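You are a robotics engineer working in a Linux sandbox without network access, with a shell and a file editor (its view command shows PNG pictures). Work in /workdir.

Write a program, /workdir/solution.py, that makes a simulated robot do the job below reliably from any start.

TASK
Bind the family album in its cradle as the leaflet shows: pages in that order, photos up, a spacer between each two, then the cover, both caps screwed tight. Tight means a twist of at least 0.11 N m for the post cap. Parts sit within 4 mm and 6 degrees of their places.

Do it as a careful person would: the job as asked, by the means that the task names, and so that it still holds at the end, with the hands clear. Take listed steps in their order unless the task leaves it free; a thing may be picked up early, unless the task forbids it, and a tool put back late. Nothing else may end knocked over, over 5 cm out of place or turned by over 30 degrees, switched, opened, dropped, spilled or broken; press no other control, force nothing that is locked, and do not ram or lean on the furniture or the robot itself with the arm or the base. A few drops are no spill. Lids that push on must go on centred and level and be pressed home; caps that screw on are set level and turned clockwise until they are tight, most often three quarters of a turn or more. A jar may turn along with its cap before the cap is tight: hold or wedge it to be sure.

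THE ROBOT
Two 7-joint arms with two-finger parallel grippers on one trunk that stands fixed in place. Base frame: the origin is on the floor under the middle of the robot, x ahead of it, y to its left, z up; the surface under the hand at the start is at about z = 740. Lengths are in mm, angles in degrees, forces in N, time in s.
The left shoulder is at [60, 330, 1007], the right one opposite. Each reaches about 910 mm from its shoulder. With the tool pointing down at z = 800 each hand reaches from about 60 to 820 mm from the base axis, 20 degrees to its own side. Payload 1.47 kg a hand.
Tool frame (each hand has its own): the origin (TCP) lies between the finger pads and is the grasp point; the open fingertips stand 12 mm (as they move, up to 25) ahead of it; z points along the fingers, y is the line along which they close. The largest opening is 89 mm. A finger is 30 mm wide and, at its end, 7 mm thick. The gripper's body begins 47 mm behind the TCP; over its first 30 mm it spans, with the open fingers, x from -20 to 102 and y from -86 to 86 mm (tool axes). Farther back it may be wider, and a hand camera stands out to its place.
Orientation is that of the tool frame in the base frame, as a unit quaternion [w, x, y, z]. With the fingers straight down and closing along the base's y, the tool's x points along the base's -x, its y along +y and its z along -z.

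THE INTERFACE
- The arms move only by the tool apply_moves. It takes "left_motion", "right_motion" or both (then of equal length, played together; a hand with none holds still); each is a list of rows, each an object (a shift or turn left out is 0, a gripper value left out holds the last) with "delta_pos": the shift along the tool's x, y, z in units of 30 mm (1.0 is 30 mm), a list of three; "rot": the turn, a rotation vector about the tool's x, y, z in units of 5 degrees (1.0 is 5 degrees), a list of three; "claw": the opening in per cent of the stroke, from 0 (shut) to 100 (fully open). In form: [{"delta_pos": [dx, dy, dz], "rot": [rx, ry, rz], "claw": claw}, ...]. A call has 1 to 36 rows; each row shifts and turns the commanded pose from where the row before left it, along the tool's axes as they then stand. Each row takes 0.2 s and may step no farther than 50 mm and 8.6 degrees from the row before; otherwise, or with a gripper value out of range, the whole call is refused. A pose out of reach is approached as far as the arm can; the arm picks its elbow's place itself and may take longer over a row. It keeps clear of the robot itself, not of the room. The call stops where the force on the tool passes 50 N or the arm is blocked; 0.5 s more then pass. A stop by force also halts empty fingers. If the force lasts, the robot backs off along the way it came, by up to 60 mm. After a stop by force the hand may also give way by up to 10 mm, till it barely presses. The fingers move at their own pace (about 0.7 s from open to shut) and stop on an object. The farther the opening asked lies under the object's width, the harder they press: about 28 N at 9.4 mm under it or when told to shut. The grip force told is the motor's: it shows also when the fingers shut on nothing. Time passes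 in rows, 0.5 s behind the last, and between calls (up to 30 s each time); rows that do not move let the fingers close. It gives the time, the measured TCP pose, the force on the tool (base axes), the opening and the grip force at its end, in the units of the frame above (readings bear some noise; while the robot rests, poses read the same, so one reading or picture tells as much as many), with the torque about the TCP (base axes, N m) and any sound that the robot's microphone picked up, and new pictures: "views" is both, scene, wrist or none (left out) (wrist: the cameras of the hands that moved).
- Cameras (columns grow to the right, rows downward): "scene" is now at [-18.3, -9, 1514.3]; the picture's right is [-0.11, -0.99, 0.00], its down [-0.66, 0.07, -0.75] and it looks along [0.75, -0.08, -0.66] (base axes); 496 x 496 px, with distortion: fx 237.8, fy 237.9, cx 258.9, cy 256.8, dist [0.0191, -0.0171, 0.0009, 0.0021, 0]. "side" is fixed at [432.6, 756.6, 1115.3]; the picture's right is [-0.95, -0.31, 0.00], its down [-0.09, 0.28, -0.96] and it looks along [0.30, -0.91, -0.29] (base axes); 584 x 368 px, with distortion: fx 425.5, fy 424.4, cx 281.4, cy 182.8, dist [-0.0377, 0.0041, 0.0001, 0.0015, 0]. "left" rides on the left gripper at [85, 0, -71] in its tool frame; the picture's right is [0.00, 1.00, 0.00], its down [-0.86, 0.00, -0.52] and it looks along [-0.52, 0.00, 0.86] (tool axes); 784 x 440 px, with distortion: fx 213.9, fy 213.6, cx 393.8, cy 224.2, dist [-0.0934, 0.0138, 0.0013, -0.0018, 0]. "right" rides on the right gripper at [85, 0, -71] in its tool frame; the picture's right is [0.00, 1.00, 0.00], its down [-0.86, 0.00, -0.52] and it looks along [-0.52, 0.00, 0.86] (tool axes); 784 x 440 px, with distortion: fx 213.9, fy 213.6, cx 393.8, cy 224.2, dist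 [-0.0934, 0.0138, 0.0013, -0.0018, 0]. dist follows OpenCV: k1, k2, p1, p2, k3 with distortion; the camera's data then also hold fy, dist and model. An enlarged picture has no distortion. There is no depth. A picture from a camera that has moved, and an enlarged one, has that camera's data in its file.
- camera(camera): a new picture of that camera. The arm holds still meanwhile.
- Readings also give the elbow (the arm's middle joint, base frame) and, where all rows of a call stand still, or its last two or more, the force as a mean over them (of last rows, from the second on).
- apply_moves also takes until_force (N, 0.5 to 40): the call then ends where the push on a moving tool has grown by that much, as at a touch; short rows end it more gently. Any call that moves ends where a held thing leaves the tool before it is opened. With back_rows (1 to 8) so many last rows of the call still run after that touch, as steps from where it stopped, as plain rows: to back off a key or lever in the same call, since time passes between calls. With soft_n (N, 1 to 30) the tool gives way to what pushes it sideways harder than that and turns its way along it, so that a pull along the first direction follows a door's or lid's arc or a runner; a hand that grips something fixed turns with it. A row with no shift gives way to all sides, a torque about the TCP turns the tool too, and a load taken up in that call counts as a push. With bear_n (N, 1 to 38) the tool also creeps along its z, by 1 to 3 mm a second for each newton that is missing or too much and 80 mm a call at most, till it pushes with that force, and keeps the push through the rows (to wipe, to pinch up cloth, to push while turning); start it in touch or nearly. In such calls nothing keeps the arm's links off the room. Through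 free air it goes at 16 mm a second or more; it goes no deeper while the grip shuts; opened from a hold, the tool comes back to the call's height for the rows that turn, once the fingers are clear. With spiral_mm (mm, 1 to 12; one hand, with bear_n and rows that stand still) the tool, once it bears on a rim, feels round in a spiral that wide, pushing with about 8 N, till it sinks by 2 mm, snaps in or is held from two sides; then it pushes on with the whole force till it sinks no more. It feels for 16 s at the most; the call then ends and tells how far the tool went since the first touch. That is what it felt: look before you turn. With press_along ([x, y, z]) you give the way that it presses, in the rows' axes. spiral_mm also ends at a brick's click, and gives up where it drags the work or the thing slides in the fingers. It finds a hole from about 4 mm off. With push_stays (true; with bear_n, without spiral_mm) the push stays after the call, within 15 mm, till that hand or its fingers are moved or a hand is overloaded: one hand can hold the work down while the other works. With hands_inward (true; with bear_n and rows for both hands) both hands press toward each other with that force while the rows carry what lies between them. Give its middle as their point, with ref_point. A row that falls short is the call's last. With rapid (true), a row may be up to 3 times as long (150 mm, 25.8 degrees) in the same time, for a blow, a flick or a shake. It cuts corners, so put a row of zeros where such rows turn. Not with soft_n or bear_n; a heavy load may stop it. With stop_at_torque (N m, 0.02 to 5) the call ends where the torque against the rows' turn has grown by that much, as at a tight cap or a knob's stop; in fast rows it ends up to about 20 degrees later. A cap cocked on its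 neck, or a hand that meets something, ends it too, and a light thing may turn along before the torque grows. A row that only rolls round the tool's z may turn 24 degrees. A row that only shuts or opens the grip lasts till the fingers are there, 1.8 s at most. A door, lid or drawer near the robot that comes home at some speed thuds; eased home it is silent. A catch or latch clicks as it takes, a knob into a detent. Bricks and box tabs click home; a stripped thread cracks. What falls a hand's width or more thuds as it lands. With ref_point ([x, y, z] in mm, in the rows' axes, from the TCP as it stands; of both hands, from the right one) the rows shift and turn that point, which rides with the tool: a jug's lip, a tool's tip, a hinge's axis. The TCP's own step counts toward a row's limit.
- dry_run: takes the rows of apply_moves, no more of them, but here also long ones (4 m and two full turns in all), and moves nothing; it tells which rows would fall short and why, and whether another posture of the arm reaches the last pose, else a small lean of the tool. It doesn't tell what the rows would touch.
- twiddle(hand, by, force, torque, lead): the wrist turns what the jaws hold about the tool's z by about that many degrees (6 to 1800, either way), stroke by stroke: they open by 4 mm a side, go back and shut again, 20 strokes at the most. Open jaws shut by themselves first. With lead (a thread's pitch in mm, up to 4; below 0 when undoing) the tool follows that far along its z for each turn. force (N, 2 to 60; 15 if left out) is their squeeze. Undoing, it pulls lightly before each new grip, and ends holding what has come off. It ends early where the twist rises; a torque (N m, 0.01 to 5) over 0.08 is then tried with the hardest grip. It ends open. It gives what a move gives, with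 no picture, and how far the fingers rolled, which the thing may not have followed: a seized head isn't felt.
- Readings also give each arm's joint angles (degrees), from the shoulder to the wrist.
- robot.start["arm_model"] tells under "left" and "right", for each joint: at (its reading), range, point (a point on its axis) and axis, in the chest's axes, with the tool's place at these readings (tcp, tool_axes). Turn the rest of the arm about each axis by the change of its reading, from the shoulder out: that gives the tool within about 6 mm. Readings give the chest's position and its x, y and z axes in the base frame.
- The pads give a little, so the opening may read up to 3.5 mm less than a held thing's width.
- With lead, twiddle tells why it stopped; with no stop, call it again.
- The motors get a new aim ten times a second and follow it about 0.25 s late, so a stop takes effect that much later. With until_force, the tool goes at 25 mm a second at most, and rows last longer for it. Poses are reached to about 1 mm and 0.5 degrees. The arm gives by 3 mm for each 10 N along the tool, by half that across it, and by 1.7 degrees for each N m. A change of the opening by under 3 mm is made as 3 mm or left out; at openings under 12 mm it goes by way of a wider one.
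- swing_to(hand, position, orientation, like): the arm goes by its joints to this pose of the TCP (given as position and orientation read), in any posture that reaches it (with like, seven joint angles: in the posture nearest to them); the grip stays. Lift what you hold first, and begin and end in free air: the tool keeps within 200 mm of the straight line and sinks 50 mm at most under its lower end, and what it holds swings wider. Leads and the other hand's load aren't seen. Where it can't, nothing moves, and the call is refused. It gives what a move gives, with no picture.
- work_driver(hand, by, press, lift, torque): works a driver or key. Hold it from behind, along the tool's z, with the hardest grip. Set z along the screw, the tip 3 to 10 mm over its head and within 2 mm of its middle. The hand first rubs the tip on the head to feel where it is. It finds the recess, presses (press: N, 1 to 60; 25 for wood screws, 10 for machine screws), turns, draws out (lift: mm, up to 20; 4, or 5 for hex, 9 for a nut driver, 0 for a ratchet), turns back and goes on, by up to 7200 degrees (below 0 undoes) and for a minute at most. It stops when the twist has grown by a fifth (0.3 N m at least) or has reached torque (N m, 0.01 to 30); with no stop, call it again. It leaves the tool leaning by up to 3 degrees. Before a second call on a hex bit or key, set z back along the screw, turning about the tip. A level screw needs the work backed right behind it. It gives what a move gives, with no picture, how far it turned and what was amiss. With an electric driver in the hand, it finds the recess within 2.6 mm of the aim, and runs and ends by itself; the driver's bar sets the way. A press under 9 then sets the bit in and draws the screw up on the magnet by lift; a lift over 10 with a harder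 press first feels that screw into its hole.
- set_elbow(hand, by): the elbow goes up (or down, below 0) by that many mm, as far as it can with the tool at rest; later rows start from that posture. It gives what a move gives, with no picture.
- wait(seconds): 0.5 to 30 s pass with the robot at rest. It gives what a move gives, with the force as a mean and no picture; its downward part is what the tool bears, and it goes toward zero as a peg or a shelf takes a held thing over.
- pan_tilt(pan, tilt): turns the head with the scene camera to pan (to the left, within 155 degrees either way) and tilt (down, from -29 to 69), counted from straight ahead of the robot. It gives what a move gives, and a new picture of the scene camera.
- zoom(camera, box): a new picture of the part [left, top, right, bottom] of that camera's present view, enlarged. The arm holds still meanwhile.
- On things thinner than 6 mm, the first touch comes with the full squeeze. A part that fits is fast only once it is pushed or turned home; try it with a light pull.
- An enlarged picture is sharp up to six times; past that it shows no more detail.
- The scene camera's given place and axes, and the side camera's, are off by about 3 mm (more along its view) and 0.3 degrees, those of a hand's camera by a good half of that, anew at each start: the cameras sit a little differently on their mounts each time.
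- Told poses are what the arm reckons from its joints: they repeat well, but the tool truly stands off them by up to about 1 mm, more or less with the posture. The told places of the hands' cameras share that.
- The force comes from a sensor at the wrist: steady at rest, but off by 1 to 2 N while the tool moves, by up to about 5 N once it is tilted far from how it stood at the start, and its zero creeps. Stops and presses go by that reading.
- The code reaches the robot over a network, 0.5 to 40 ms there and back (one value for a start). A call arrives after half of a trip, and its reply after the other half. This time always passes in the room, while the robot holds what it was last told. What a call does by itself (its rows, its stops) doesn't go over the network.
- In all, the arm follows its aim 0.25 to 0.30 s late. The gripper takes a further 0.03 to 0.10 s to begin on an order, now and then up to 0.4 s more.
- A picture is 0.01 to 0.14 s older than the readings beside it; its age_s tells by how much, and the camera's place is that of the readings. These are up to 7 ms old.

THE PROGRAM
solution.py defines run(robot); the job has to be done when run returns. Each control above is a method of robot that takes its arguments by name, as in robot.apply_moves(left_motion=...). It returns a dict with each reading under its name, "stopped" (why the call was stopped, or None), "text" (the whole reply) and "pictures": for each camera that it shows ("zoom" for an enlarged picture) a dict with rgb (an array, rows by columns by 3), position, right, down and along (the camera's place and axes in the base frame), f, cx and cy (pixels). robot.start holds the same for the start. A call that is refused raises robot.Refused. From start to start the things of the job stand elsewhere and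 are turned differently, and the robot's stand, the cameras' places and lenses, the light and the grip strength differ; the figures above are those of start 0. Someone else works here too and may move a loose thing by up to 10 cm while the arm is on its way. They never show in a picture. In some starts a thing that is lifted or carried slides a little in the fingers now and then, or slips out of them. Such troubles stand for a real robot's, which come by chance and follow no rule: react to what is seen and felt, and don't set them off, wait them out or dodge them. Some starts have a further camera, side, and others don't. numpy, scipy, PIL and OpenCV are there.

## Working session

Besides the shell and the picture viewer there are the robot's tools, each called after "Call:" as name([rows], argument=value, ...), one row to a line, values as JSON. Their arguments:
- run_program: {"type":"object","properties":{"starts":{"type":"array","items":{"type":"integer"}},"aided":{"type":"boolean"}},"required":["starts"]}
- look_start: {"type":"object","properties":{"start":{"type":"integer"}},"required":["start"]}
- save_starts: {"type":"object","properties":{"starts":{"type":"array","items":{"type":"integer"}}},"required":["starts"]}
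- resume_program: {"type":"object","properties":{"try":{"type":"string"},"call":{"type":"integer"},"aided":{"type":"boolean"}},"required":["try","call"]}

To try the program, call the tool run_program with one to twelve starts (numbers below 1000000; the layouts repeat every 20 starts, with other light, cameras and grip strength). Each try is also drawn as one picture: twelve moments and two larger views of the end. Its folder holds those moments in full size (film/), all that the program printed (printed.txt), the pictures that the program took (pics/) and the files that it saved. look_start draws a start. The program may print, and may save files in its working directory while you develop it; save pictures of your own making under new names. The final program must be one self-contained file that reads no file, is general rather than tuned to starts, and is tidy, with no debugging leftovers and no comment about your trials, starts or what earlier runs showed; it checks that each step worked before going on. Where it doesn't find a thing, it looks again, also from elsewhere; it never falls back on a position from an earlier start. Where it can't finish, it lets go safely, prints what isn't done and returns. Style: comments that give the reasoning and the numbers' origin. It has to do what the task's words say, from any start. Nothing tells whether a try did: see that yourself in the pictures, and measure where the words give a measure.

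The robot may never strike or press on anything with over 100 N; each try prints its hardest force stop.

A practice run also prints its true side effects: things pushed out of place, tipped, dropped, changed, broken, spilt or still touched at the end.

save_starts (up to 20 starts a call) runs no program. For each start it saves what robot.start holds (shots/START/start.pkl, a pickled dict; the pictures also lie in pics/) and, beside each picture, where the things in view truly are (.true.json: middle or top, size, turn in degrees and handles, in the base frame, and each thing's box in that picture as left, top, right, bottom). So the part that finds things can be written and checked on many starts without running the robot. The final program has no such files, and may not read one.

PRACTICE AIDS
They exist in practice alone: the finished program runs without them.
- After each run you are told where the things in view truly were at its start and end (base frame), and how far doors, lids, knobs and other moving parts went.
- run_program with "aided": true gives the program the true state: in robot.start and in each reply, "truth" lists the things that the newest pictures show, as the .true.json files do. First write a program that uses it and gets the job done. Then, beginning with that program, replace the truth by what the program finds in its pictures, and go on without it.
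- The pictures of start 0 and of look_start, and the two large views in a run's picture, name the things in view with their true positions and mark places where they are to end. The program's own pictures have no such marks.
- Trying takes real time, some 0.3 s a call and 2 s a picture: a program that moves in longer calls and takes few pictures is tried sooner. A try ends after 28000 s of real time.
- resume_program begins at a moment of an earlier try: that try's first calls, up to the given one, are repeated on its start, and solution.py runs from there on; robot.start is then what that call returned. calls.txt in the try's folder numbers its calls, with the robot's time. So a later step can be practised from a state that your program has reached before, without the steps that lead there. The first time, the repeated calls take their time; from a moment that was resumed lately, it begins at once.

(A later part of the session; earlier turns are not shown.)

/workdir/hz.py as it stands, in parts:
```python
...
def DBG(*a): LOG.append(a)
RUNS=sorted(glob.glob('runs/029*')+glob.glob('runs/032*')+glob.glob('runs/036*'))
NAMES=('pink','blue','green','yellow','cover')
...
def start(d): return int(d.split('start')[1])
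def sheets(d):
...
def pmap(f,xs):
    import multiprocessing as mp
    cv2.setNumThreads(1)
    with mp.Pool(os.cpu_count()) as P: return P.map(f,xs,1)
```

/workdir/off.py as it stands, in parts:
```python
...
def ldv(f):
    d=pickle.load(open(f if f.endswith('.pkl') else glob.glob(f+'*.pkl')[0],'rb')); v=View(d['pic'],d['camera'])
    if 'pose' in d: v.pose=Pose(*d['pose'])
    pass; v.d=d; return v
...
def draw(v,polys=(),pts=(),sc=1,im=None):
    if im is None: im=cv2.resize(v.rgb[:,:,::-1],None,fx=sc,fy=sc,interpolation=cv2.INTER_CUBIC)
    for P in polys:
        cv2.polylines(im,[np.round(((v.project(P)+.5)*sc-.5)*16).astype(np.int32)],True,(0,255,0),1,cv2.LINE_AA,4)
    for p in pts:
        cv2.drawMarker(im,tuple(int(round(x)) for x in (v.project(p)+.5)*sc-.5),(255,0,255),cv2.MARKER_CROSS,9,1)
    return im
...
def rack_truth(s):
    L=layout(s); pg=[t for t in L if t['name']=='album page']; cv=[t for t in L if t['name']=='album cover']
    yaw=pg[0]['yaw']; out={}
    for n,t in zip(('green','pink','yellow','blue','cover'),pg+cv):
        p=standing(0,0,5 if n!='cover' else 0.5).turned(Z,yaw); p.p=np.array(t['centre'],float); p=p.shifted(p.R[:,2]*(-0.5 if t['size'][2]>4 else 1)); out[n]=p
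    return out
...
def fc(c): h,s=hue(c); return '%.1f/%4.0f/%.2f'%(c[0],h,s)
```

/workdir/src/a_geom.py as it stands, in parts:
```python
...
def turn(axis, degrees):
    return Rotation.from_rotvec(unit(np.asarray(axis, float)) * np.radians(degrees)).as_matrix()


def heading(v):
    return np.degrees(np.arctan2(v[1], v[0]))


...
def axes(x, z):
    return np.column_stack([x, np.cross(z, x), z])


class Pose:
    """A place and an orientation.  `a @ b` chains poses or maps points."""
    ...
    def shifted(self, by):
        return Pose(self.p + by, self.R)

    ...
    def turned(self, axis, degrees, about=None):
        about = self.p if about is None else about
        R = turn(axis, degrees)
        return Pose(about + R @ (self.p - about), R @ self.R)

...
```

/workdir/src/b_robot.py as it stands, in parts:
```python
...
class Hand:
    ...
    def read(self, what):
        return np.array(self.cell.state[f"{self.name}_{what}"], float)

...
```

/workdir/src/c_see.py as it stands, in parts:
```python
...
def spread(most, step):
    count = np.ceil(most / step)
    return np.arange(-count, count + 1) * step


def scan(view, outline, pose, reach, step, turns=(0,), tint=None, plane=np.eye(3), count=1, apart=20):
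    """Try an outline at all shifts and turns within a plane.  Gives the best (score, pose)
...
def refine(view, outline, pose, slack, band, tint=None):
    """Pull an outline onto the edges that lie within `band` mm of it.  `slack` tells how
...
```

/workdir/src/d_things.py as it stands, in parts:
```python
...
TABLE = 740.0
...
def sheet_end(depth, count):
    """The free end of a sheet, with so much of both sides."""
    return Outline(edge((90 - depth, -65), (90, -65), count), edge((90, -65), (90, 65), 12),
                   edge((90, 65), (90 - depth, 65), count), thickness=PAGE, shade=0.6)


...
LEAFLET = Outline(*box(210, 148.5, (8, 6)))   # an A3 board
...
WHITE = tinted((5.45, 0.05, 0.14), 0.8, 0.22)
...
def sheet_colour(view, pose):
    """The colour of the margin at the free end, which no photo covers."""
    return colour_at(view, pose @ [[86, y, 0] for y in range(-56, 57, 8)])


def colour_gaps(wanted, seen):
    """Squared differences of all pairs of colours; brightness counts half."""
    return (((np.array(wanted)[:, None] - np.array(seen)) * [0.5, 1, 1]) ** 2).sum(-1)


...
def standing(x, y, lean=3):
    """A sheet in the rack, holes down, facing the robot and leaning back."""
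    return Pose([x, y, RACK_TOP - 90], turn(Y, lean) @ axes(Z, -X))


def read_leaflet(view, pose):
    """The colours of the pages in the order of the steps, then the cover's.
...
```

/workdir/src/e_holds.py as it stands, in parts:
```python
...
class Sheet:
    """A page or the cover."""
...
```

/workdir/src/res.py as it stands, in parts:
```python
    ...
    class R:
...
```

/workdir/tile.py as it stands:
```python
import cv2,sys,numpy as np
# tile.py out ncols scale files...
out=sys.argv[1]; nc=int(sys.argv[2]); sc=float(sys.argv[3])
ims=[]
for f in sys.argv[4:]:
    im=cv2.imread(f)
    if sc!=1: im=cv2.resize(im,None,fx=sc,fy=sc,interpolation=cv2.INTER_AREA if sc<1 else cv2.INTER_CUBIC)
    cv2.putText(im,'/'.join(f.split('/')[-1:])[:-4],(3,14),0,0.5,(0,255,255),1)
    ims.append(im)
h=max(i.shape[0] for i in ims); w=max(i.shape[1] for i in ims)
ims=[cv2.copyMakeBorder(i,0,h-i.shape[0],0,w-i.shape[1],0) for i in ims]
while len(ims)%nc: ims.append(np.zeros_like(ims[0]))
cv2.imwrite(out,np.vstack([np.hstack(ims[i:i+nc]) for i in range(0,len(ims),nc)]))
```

```bash
cd /workdir; awk '/TROUBLE page 3 the right/{f=1} f' runs/037_start203/log.txt | grep '#' | cut -c1-170 | head -24; grep -B8 'TROUBLE page 3 the right' runs/037_start203/log.txt | cut -c1-200; cd runs/037_start203; ls *draw_sheet.jpg *see_rack.jpg | tr '\n' ' '
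```

```text
   #39 attempt: TROUBLE page 3 the right hand did not get to [ 447. -181.  978.]: stopped in row 5 (right hand): the held thing left the tool; the commanded pose is now t
   #40 draw_sheet: 0.26 0.67 [ 447.76 -148.07  930.1 ] 5.55 [0.14 0.02 0.13]
   #40 attempt: TROUBLE page 3 it is not where it was seen
   #42 see_rack: [0.81, 0.77, 0.68]
   #43 draw_sheet: 0.48 0.56 [ 542.83 -165.12  930.08] 1.28 [0.   0.48 0.13]
   #43 attempt: TROUBLE page 3 it is not where it was seen
   #45 see_rack: [0.81, 0.77, 0.68]
   #46 draw_sheet: 0.49 0.58 [ 543.64 -163.58  929.64] 1.90 [0.   0.46 0.13]
   #46 attempt: TROUBLE page 3 it is not where it was seen
   #48 see_rack: [0.81, 0.77, 0.68]
   #49 draw_sheet: 0.46 0.94 [ 542.21 -171.85  929.79] 5.18 [0.   0.48 0.13]
   #50 locate: pass_sheet 0.30 0.94 p[ 521.29  -39.55 1030.48] r[-70.4 -67.  -67.5] moved p[-5.27  0.9   0.12] r[-0.   0.   2.8]
   #51 find_posts: 0.71 1.00 p[557.56 188.99 814.5 ] r[0.  0.  0.2]
   #52 locate: see_holes 0.52 0.95 p[553.87 189.37 833.17] r[-8.9  0.1 -0.3] moved p[-3.89 -0.08  0.21] r[-0.  -0.  -0.5]
   #52 see_holes: 1.00 p[-3.97  0.08 -0.02] r[-0.  -0.  -0.5]
   #53 locate: see_holes 0.45 0.95 p[557.47 189.28 821.83] r[-9.   0.1  0.3] moved p[-0.23  0.06  0.03] r[-0. -0.  0.]
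   #53 see_holes: 1.00 p[-0.27  0.14 -0.07] r[0. 0. 0.]
   #53 line_up: 0.38
   #53 lay_sheet: [0.02 0.01 0.03]
   #54 locate: check_stack 0.37 0.96 p[556.71 187.79 801.03] r[-0.   0.9  0.3] moved p[-0.85 -1.2   1.03] r[0.  0.9 0.1]
   #55 see_spacers: 0.68 1.00 p[573.93 435.83 757.6 ] r[ 0.   0.  -0.3] 0.91
   #55 see_spacers: 0.57 0.82 p[432.75 521.52 761.94] r[  0.    0.  -28.2] 0.21
   #55 see_spacers: 0.55 0.82 p[465.97 219.34 757.6 ] r[ 0.   0.  39.8] 0.34
   #55 see_spacers: 0.50 0.68 p[410.77 534.4  758.49] r[  0.    0.  -27.1] 0.35
153 t220 r swing:206<draw_sheet:968 p[367.5, -173.9, 1058.8] q[33, -34, -1, 135, -9, 70, -45] F[-0.7, -0.1, 0.2] T[0.03, -0.1, 0.0] w88.8 g0 like[34, -34, -1, 135, -9, 70, -45]  
154 t221 r draw_sheet:969<add_sheet:951 p[417.8, -174.4, 1008.5] q[31, -24, -4, 136, -10, 59, -47] F[-0.7, 0.2, 0.2] T[-0.02, -0.1, 0.0] w17.6 g0   
   #39 draw_sheet: 0.75 0.94 [ 459.29 -157.49  929.36] 5.26 [0.   0.14 0.  ]
156 t223 r draw_sheet:985<add_sheet:951 p[457.2, -182.0, 965.9] q[31, -7, -11, 125, 0, 64, -59] F[0.7, -0.1, -0.4] T[0.03, 0.09, 0.01] w17.6 g0   
157 t225 r draw_sheet:986<add_sheet:951 p[453.5, -182.2, 931.9] q[31, -6, -11, 129, 0, 58, -60] F[0.4, -0.3, -0.3] T[0.06, 0.05, 0.0] w17.6 g0   
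158 t226 r draw_sheet:988<add_sheet:951 p[445.5, -180.2, 932.0] q[31, -7, -10, 130, 0, 58, -59] F[0.8, 0.0, -0.5] T[0.01, 0.11, 0.0] w8.8 g0   
159 t227 r draw_sheet:989<add_sheet:951 p[445.8, -180.2, 932.5] q[31, -7, -10, 130, 0, 58, -59] F[0.9, 0.4, 0.2] T[-0.02, 0.05, -0.01] w2.0 g23   
160 t228 r carry:249<draw_sheet:996 p[447.1, -180.1, 977.4] q[31, -10, -10, 125, -1, 66, -58] F[0.5, 0.0, -1.2] T[0.01, 0.07, 0.0] w0.0 g22  stopped in row 5 (right hand): the held thing left the tool
   #39 attempt: TROUBLE page 3 the right hand did not get to [ 447. -181.  978.]: stopped in row 5 (right hand): the held thing left the tool; the commanded pose is now the measured one
012_see_rack.jpg 013_draw_sheet.jpg 025_draw_sheet.jpg 039_draw_sheet.jpg 040_draw_sheet.jpg 042_see_rack.jpg 043_draw_sheet.jpg 045_see_rack.jpg 046_draw_sheet.jpg 048_see_rack.jpg 049_draw_sheet.jpg 061_draw_sheet.jpg 063_see_rack.jpg 064_draw_sheet.jpg 066_see_rack.jpg 067_draw_sheet.jpg 069_see_rack.jpg 070_draw_sheet.jpg 072_see_rack.jpg 073_draw_sheet.jpg 075_see_rack.jpg 076_draw_sheet.jpg 078_see_rack.jpg 079_draw_sheet.jpg 081_see_rack.jpg 082_draw_sheet.jpg 
```

```bash
cd /workdir/runs/037_start203; python ../../tile.py ../../v/a.jpg 3 0.8 039*.jpg 040*.jpg 042*.jpg 041*.jpg 043*.jpg 064*.jpg
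```

```text
(no output)
```

View /workdir/v/a.jpg

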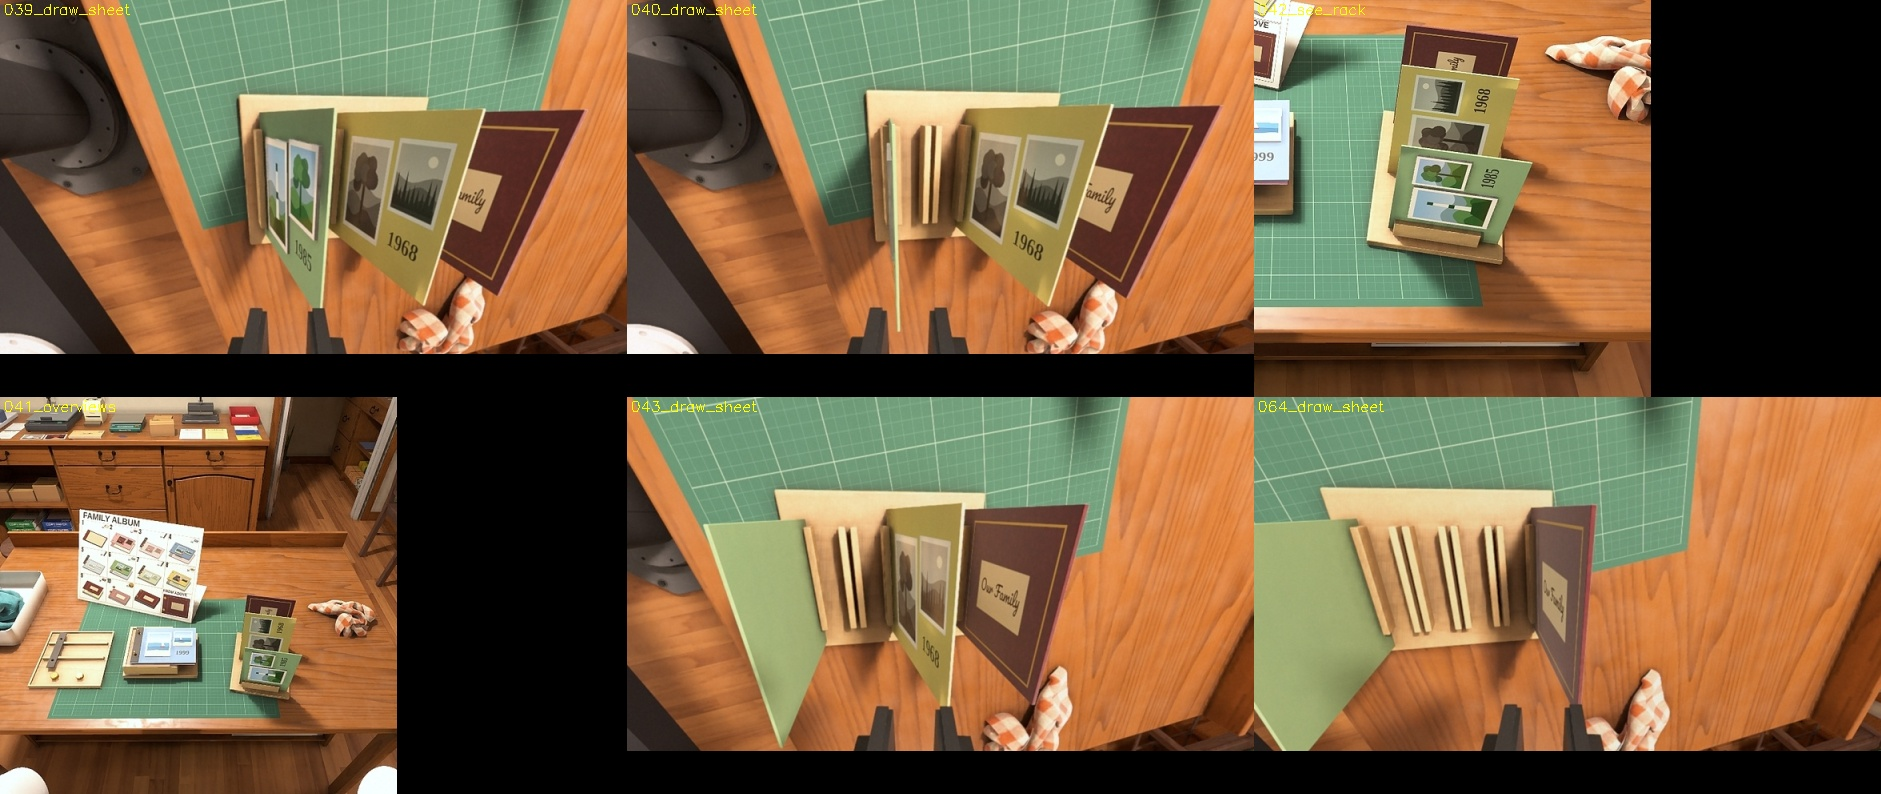

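```bash
cd /workdir; sed -i "s#glob.glob('runs/036\*'))#glob.glob('runs/036*')+glob.glob('runs/037*'))#" hz.py; cat > t21.py <<'E'
exec(open('hz.py').read())
d='runs/037_start203'
S=sheets(d)
for n in NAMES: print(n,S[n].colour,fc(S[n].colour))
v=ldv(d+'/002'); 
guess = Pose([900, 0, TABLE + 131], turn(Y, 30) @ axes(-Y, -X))
score,pose=scan(ldv(d+'/001'),LEAFLET,guess,320,8,spread(36,3),WHITE)[0]
pose,share=refine(v,LEAFLET,pose,(8,8,8,2,1,3),10)
for c in read_leaflet(v,pose): print('leaf',c,fc(c))
sh=[S[n] for n in NAMES[2:]]
def tint(image): return np.max([s.tint(image) for s in sh],axis=0)
outline=sheet_end(28,4)
_,first=scan(ldv(d+'/041'),outline,standing(580,-280),280,4,spread(40,4),tint)[0]
print(_,first.p)
line=turn(Z,heading(first.R[:,1])-90); v=ldv(d+'/042')
found=scan(v,outline,first,(200,14),2,spread(4,2),tint,line,5,24)
for s,p in found: print(round(s,2),p@[90,0,0],sheet_colour(v,p),colour_gaps([x.colour for x in sh],[sheet_colour(v,p)]).ravel())
cv2.imwrite('v/a.jpg',draw(v,[p@[[62,-65,0],[90,-65,0],[90,65,0],[62,65,0]] for s,p in found[:3]],sc=1.6))
E
python t21.py
```

```text
pink [4.97 0.29 0.04] 5.0/  36/0.25
blue [ 4.84 -0.1  -0.06] 4.8/-128/0.11
green [ 5.03 -0.13  0.33] 5.0/ 114/0.24
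yellow [4.95 0.24 0.51] 4.9/  71/0.54
cover [ 4.02  0.4  -0.05] 4.0/  23/0.31
leaf [5.12 0.35 0.08] 5.1/  40/0.33
leaf [ 4.95 -0.11 -0.08] 5.0/-126/0.13
leaf [ 4.85 -0.13  0.41] 4.8/ 108/0.30
leaf [5.01 0.17 0.62] 5.0/  78/0.59
leaf [4.49 0.39 0.18] 4.5/  48/0.41
0.7892728447914124 [ 420. -156.  840.]
0.81 [ 424.22 -158.77  929.88] [ 4.99 -0.13  0.35] [0.   0.16 0.67]
0.71 [ 538.23 -170.74  929.88] [4.97 0.09 0.58] [0.11 0.03 0.72]
0.59 [ 603.2  -182.5   929.88] [4.16 0.53 0.18] [0.65 0.34 0.08]
0.47 [ 466.01 -173.79  929.88] [5.   0.04 0.26] [0.04 0.11 0.46]
0.47 [ 378.67 -132.57  929.88] [ 5.02 -0.12  0.25] [0.01 0.2  0.61]
```

View /workdir/v/a.jpg

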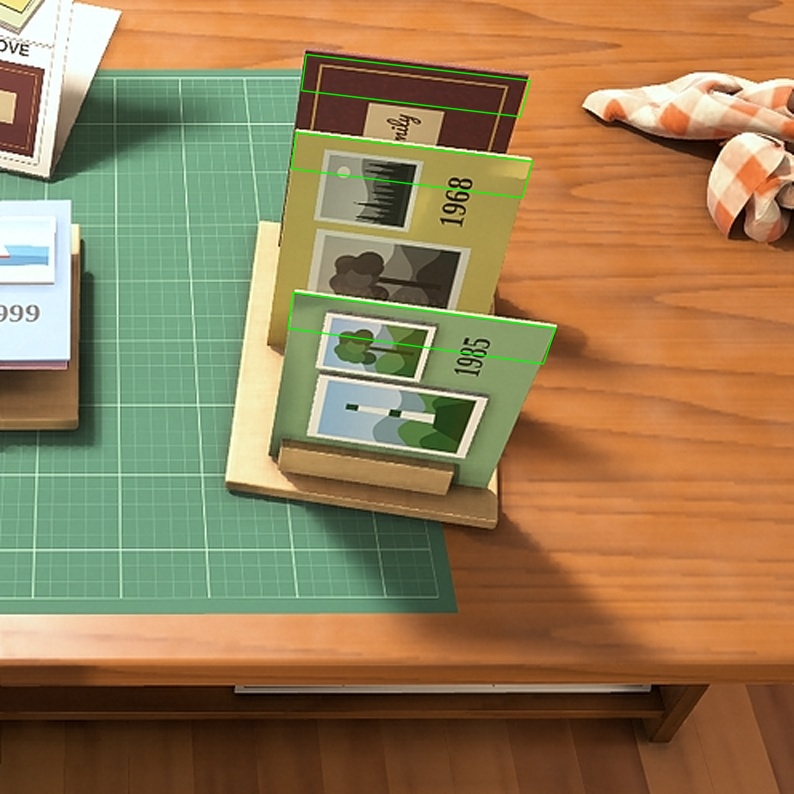

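```bash
cd /workdir; grep -h 'see_rack: ' runs/03[267]*/log.txt | awk '{$1="";$2="";print}' | awk -F, 'NF==5' | tr '\n' ' '; cat > t21.py <<'E'
exec(open('hz.py').read())
def prep(d):
    fs=sorted(glob.glob(d+'/*.pkl')); i=[k for k,f in enumerate(fs) if 'see_leaflet' in f][0]
    guess = Pose([900, 0, TABLE + 131], turn(Y, 30) @ axes(-Y, -X))
    score,pose=scan(ldv(fs[i-1]),LEAFLET,guess,320,8,spread(36,3),WHITE)[0]
    v=ldv(fs[i]); pose,share=refine(v,LEAFLET,pose,(8,8,8,2,1,3),10)
    sh=[Sheet(n,c,2) for n,c in zip(NAMES,read_leaflet(v,pose))]
    i=[k for k,f in enumerate(fs) if 'see_rack' in f][0]
    return sh,ldv(fs[i-1]),ldv(fs[i])
if __name__=='__main__':
  for d in sys.argv[1:]:
    sh,v0,v=prep(d)
    def tint(image): return np.max([s.tint(image) for s in sh],axis=0)
    outline=sheet_end(28,4)
    _,first=scan(v0,outline,standing(580,-280),280,4,spread(40,4),tint)[0]
    line=turn(Z,heading(first.R[:,1])-90)
    found=scan(v,outline,first,(200,14),2,spread(4,2),tint,line,7,24)
    print([s.colour for s in sh])
    for s,p in found: print(round(s,2),p@[90,0,0],sheet_colour(v,p),colour_gaps([x.colour for x in sh],[sheet_colour(v,p)]).ravel())
    cv2.imwrite('v/a.jpg',draw(v,[p@[[62,-65,0],[90,-65,0],[90,65,0],[62,65,0]] for s,p in found[:5]],sc=1.4))
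E
python t21.py runs/037_start203
```

```text
  [0.93, 0.84, 0.77, 0.76, 0.73]   [0.92, 0.83, 0.74, 0.7, 0.69]   [0.93, 0.85, 0.81, 0.76, 0.69]   [0.93, 0.87, 0.83, 0.78, 0.76]   [0.94, 0.88, 0.83, 0.83, 0.83]   [0.93, 0.9, 0.82, 0.81, 0.79]   [0.86, 0.85, 0.82, 0.67, 0.63]   [0.93, 0.9, 0.82, 0.82, 0.81]   [0.93, 0.89, 0.84, 0.75, 0.73]   [0.91, 0.85, 0.8, 0.77, 0.77]   [0.92, 0.84, 0.82, 0.8, 0.75]   [0.93, 0.88, 0.87, 0.84, 0.81]   [0.87, 0.86, 0.81, 0.65, 0.59]   [0.94, 0.89, 0.86, 0.86, 0.47]   [0.94, 0.89, 0.86, 0.86, 0.47]   [0.94, 0.89, 0.86, 0.86, 0.47]   [0.93, 0.88, 0.87, 0.81, 0.72]   [0.93, 0.85, 0.85, 0.75, 0.73]   [0.92, 0.85, 0.79, 0.79, 0.79]   [0.86, 0.85, 0.82, 0.66, 0.63]   [0.93, 0.9, 0.82, 0.82, 0.81]   [0.93, 0.89, 0.85, 0.76, 0.74]   [0.93, 0.86, 0.83, 0.81, 0.45]   [0.93, 0.87, 0.85, 0.8, 0.52]   [0.93, 0.86, 0.84, 0.78, 0.46]   [0.93, 0.85, 0.84, 0.79, 0.47]   [0.93, 0.85, 0.84, 0.79, 0.47]   [0.93, 0.85, 0.84, 0.79, 0.47]   [0.93, 0.85, 0.84, 0.79, 0.47]   [0.91, 0.85, 0.8, 0.77, 0.77]   [0.93, 0.8, 0.79, 0.71, 0.67]   [0.87, 0.78, 0.78, 0.76, 0.75]   [0.9, 0.88, 0.85, 0.78, 0.73]   [0.9, 0.86, 0.83, 0.72, 0.63]   [0.93, 0.88, 0.81, 0.8, 0.78]   [0.94, 0.89, 0.88, 0.81, 0.81]   [0.94, 0.88, 0.85, 0.84, 0.82]   [0.92, 0.84, 0.83, 0.78, 0.69]   [0.88, 0.86, 0.82, 0.78, 0.67]   [0.92, 0.85, 0.85, 0.81, 0.74]   [0.91, 0.87, 0.79, 0.74, 0.67]   [0.93, 0.89, 0.84, 0.82, 0.8] [array([5.12, 0.35, 0.08], dtype=float32), array([ 4.95, -0.11, -0.08], dtype=float32), array([ 4.85, -0.13,  0.41], dtype=float32), array([5.01, 0.17, 0.62], dtype=float32), array([4.49, 0.39, 0.18], dtype=float32)]
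0.9 [ 582.27 -178.36  929.88] [ 4.84 -0.1  -0.06] [0.24 0.   0.22 0.54 0.32]
0.86 [ 456.23 -155.66  929.88] [ 5.04 -0.14  0.33] [0.3  0.17 0.01 0.18 0.37]
0.83 [ 499.69 -162.85  929.88] [4.98 0.28 0.04] [0.01 0.17 0.31 0.35 0.09]
0.72 [ 540.77 -171.58  929.88] [4.95 0.25 0.51] [0.2  0.47 0.15 0.02 0.18]
0.63 [ 394.19 -130.04  929.88] [ 4.99 -0.12  0.31] [0.28 0.15 0.01 0.18 0.34]
0.61 [ 609.65 -184.18  929.88] [ 3.93  0.59 -0.04] [0.43 0.76 0.93 0.9  0.17]
0.43 [ 417.53 -135.67  929.88] [ 4.72 -0.13  0.35] [0.35 0.2  0.01 0.18 0.31]
```

View /workdir/v/a.jpg

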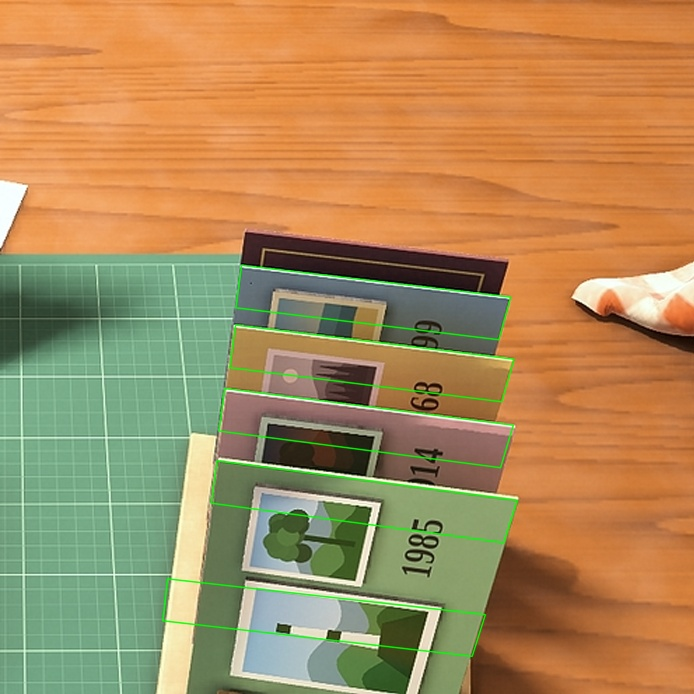

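```bash
cd /workdir; cat > t22.py <<'E'
exec(open('t21.py').read().split("if __name__")[0])
def one(d):
    try: sh,v0,v=prep(d)
    except Exception as e: return d+' -'
    out=[]
    def tint(image): return np.max([s.tint(image) for s in sh],axis=0)
    outline=sheet_end(28,4)
    _,first=scan(v0,outline,standing(580,-280),280,4,spread(40,4),tint)[0]
    line=turn(Z,heading(first.R[:,1])-90)
    found=scan(v,outline,first,(200,14),2,spread(4,2),tint,line,8,24)
    sc=np.array([s for s,_ in found]); cols=[sheet_colour(v,p) for _,p in found]
    gaps=colour_gaps([s.colour for s in sh],cols)
    idx=linear_sum_assignment(gaps-sc)[1]
    T=rack_truth(start(d))
    xs=[found[i][1].p[0] for i in idx]
    ok=list(np.argsort(xs))==list(np.argsort([T[n].p[0] for n in NAMES]))
    out.append('%s %s'%(ok,' '.join('%.2f/%.2f'%(sc[i],g[i]) for i,g in zip(idx,gaps))))
    out.append('false '+' '.join('%.2f'%sc[i] for i in range(8) if i not in idx))
    k=0; m=[]
    L=open(d+'/log.txt').read().split('\n')
    for l in L:
        if 'check_stack' in l and '#' in l: pass
        r=re.match(r'\s+#(\d+) draw_sheet: ([\d.]+) ([\d.]+) \[([^\]]*)\] (\S+) \[([^\]]*)\]',l)
        if r and float(r.group(2))>.35 and float(r.group(3))>.6:
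            k=5-len(r.group(6).split()); top=np.array([float(x) for x in r.group(4).split()])
            p=standing(0,0,float(r.group(5))).turned(Z,heading(line[:,0])); p=p.shifted(top-p@[90,0,0])
            c=sheet_colour(ldv(d+'/%03d'%int(r.group(1))),p)
            g=colour_gaps([s.colour for s in sh[k:]],[c]).ravel()
            m.append('%d:%.2f/%.2f'%(k,g[0],min(list(g[1:])+[9])))
    return d[5:]+' '+' | '.join(out)+' | '+' '.join(m)
for o in pmap(one,[r for r in RUNS if '029' not in r]): print(o)
E
time python t22.py
```

```text
032_start10 True 0.73/0.01 0.93/0.00 0.84/0.02 0.77/0.02 0.76/0.07 | false 0.48 0.48 0.47 | 0:0.02/0.15 1:0.01/0.30 2:0.03/0.23 3:0.02/0.53 4:0.15/9.00
032_start11 True 0.70/0.04 0.92/0.01 0.74/0.06 0.69/0.03 0.83/0.03 | false 0.56 0.42 0.39 | 0:0.05/0.13 1:0.01/0.33 2:0.05/0.25 3:0.05/0.54 4:0.18/9.00
032_start12 True 0.81/0.03 0.93/0.01 0.76/0.05 0.69/0.03 0.85/0.01 | false 0.46 0.36 0.28 | 0:0.04/0.13 1:0.03/0.36 2:0.05/0.27 3:0.07/0.61 4:0.26/9.00
032_start13 True 0.78/0.01 0.93/0.01 0.87/0.00 0.76/0.01 0.83/0.00 | false 0.44 0.41 0.36 | 0:0.02/0.16 0:0.01/0.16 1:0.00/0.24 2:0.01/0.18 3:0.01/0.53 3:0.02/0.55 4:0.18/9.00
032_start14 True 0.83/0.01 0.94/0.01 0.88/0.01 0.83/0.01 0.83/0.01 | false 0.45 0.42 0.40 | 0:0.02/0.17 1:0.01/0.32 2:0.03/0.20 3:0.04/0.59 4:0.23/9.00
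032_start15 True 0.79/0.01 0.93/0.01 0.90/0.01 0.81/0.01 0.82/0.05 | false 0.51 0.47 0.34 | 0:0.01/0.18 1:0.01/0.25 2:0.01/0.19 3:0.00/0.48 4:0.10/9.00
runs/032_start16 -
032_start17 True 0.67/0.02 0.82/0.04 0.85/0.01 0.63/0.03 0.86/0.03 | false 0.42 0.31 0.29 | 0:0.02/0.15 1:0.03/0.13
032_start18 True 0.82/0.01 0.93/0.01 0.90/0.00 0.81/0.02 0.82/0.04 | false 0.46 0.44 0.38 | 0:0.03/0.14 1:0.03/0.34 2:0.01/0.22 3:0.03/0.42 3:0.03/0.42 4:0.13/9.00
032_start19 True 0.73/0.00 0.93/0.00 0.89/0.00 0.75/0.01 0.84/0.03 | false 0.49 0.48 0.44 | 0:0.00/0.27 1:0.01/0.20 2:0.01/0.10
032_start3 True 0.80/0.10 0.91/0.02 0.85/0.14 0.77/0.10 0.77/0.02 | false 0.49 0.43 0.25 | 0:0.03/0.15 1:0.00/0.34 2:0.04/0.20 2:0.05/0.20 2:0.05/0.20 2:0.05/0.20 2:0.05/0.20 2:0.05/0.20 2:0.05/0.20 2:0.04/0.20
032_start9 True 0.80/0.02 0.92/0.02 0.84/0.03 0.75/0.04 0.82/0.02 | false 0.43 0.42 0.40 | 0:0.03/0.21 1:0.04/0.33 2:0.04/0.21 3:0.08/0.66 4:0.25/9.00
036_start101 True 0.84/0.01 0.93/0.01 0.88/0.01 0.87/0.00 0.81/0.01 | false 0.48 0.44 0.39 | 0:0.01/0.16 0:0.12/0.04 0:0.01/0.17 0:0.01/0.17
036_start102 True 0.81/0.01 0.93/0.00 0.88/0.01 0.72/0.01 0.87/0.03 | false 0.48 0.47 0.40 | 0:0.02/0.13 1:0.00/0.25 2:0.01/0.22 3:0.02/0.56 4:0.16/9.00
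036_start104 True 0.75/0.02 0.93/0.00 0.85/0.01 0.73/0.02 0.85/0.02 | false 0.48 0.46 0.36 | 0:0.03/0.18 1:0.01/0.26 2:0.03/0.21 3:0.03/0.61 4:0.20/9.00
036_start16 True 0.79/0.01 0.92/0.00 0.85/0.01 0.79/0.01 0.79/0.06 | false 0.48 0.46 0.38 | 0:0.01/0.15
036_start17 True 0.66/0.01 0.82/0.05 0.85/0.01 0.63/0.03 0.86/0.03 | false 0.43 0.33 0.30 | 0:0.02/0.16 1:0.03/0.12 2:0.01/0.15 3:0.01/0.43 4:0.07/9.00
036_start18 True 0.81/0.01 0.93/0.01 0.90/0.00 0.82/0.02 0.82/0.04 | false 0.45 0.44 0.38 | 0:0.03/0.15 1:0.03/0.35 2:0.02/0.22 3:0.03/0.45 4:0.12/9.00
036_start19 True 0.74/0.00 0.93/0.00 0.89/0.00 0.76/0.01 0.85/0.03 | false 0.45 0.38 0.36 | 0:0.00/0.25
036_start3 True 0.80/0.10 0.91/0.02 0.85/0.13 0.77/0.10 0.77/0.02 | false 0.49 0.42 0.25 | 0:0.03/0.16 1:0.00/0.35 2:0.04/0.19 3:0.06/0.55 4:0.22/9.00
037_start200 True 0.67/0.04 0.93/0.01 0.71/0.06 0.80/0.02 0.79/0.02 | false 0.43 0.37 0.33 | 0:0.03/0.17 1:0.01/0.37 2:0.06/0.21 3:0.03/0.61 4:0.25/9.00
037_start201 True 0.78/0.07 0.87/0.06 0.75/0.09 0.76/0.09 0.78/0.04 | false 0.43 0.43 0.38 | 0:0.09/0.14 1:0.08/0.40 2:0.12/0.25 3:0.19/0.77 4:0.36/9.00
037_start202 True 0.78/0.01 0.90/0.01 0.88/0.01 0.73/0.02 0.85/0.07 | false 0.45 0.43 0.32 | 0:0.01/0.15 1:0.01/0.24 2:0.01/0.19 3:0.01/0.52 4:0.10/9.00
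037_start203 True 0.83/0.01 0.90/0.00 0.86/0.01 0.72/0.02 0.61/0.17 | false 0.63 0.43 0.28 | 0:0.01/0.06 1:0.02/0.20 2:0.01/0.14 2:0.10/0.00
037_start204 True 0.80/0.03 0.93/0.02 0.88/0.02 0.78/0.03 0.81/0.04 | false 0.45 0.44 0.43 | 0:0.02/0.15 1:0.01/0.23 2:0.01/0.19 3:0.01/0.45 4:0.10/9.00
037_start205 True 0.81/0.01 0.94/0.00 0.88/0.00 0.89/0.00 0.81/0.01 | false 0.47 0.47 0.42 | 0:0.01/0.14 1:0.01/0.25 2:0.00/0.13 3:0.00/0.56 4:0.19/9.00
037_start206 True 0.82/0.01 0.94/0.01 0.88/0.01 0.84/0.01 0.85/0.01 | false 0.45 0.41 0.37 | 0:0.01/0.21 1:0.01/0.28 2:0.00/0.15 3:0.00/0.49
037_start207 True 0.78/0.03 0.92/0.01 0.84/0.02 0.69/0.04 0.83/0.02 | false 0.43 0.41 0.39 | 0:0.06/0.09 1:0.02/0.20 2:0.04/0.23 3:0.03/0.40 4:0.08/9.00
037_start208 True 0.78/0.05 0.88/0.06 0.86/0.02 0.67/0.06 0.82/0.06 | false 0.29 0.23 0.22 | 0:0.05/0.07 1:0.08/0.18 2:0.02/0.14 3:0.04/0.43 4:0.05/9.00
037_start209 True 0.81/0.01 0.92/0.02 0.85/0.02 0.74/0.02 0.85/0.02 | false 0.44 0.43 0.40 | 0:0.01/0.26 1:0.03/0.22 2:0.03/0.14 3:0.01/0.60 4:0.18/9.00
037_start210 True 0.74/0.01 0.91/0.02 0.87/0.01 0.67/0.02 0.79/0.07 | false 0.40 0.40 0.37 | 0:0.04/0.08 1:0.07/0.22 2:0.02/0.16 3:0.03/0.43 4:0.03/9.00 4:0.03/9.00
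037_start211 True 0.80/0.02 0.93/0.01 0.89/0.01 0.84/0.01 0.82/0.02 | false 0.52 0.44 0.31 | 0:0.06/0.08 1:0.03/0.36 2:0.05/0.28 3:0.05/0.51 4:0.17/9.00
real	0m8.689s
user	0m15.698s
sys	0m0.646s
```

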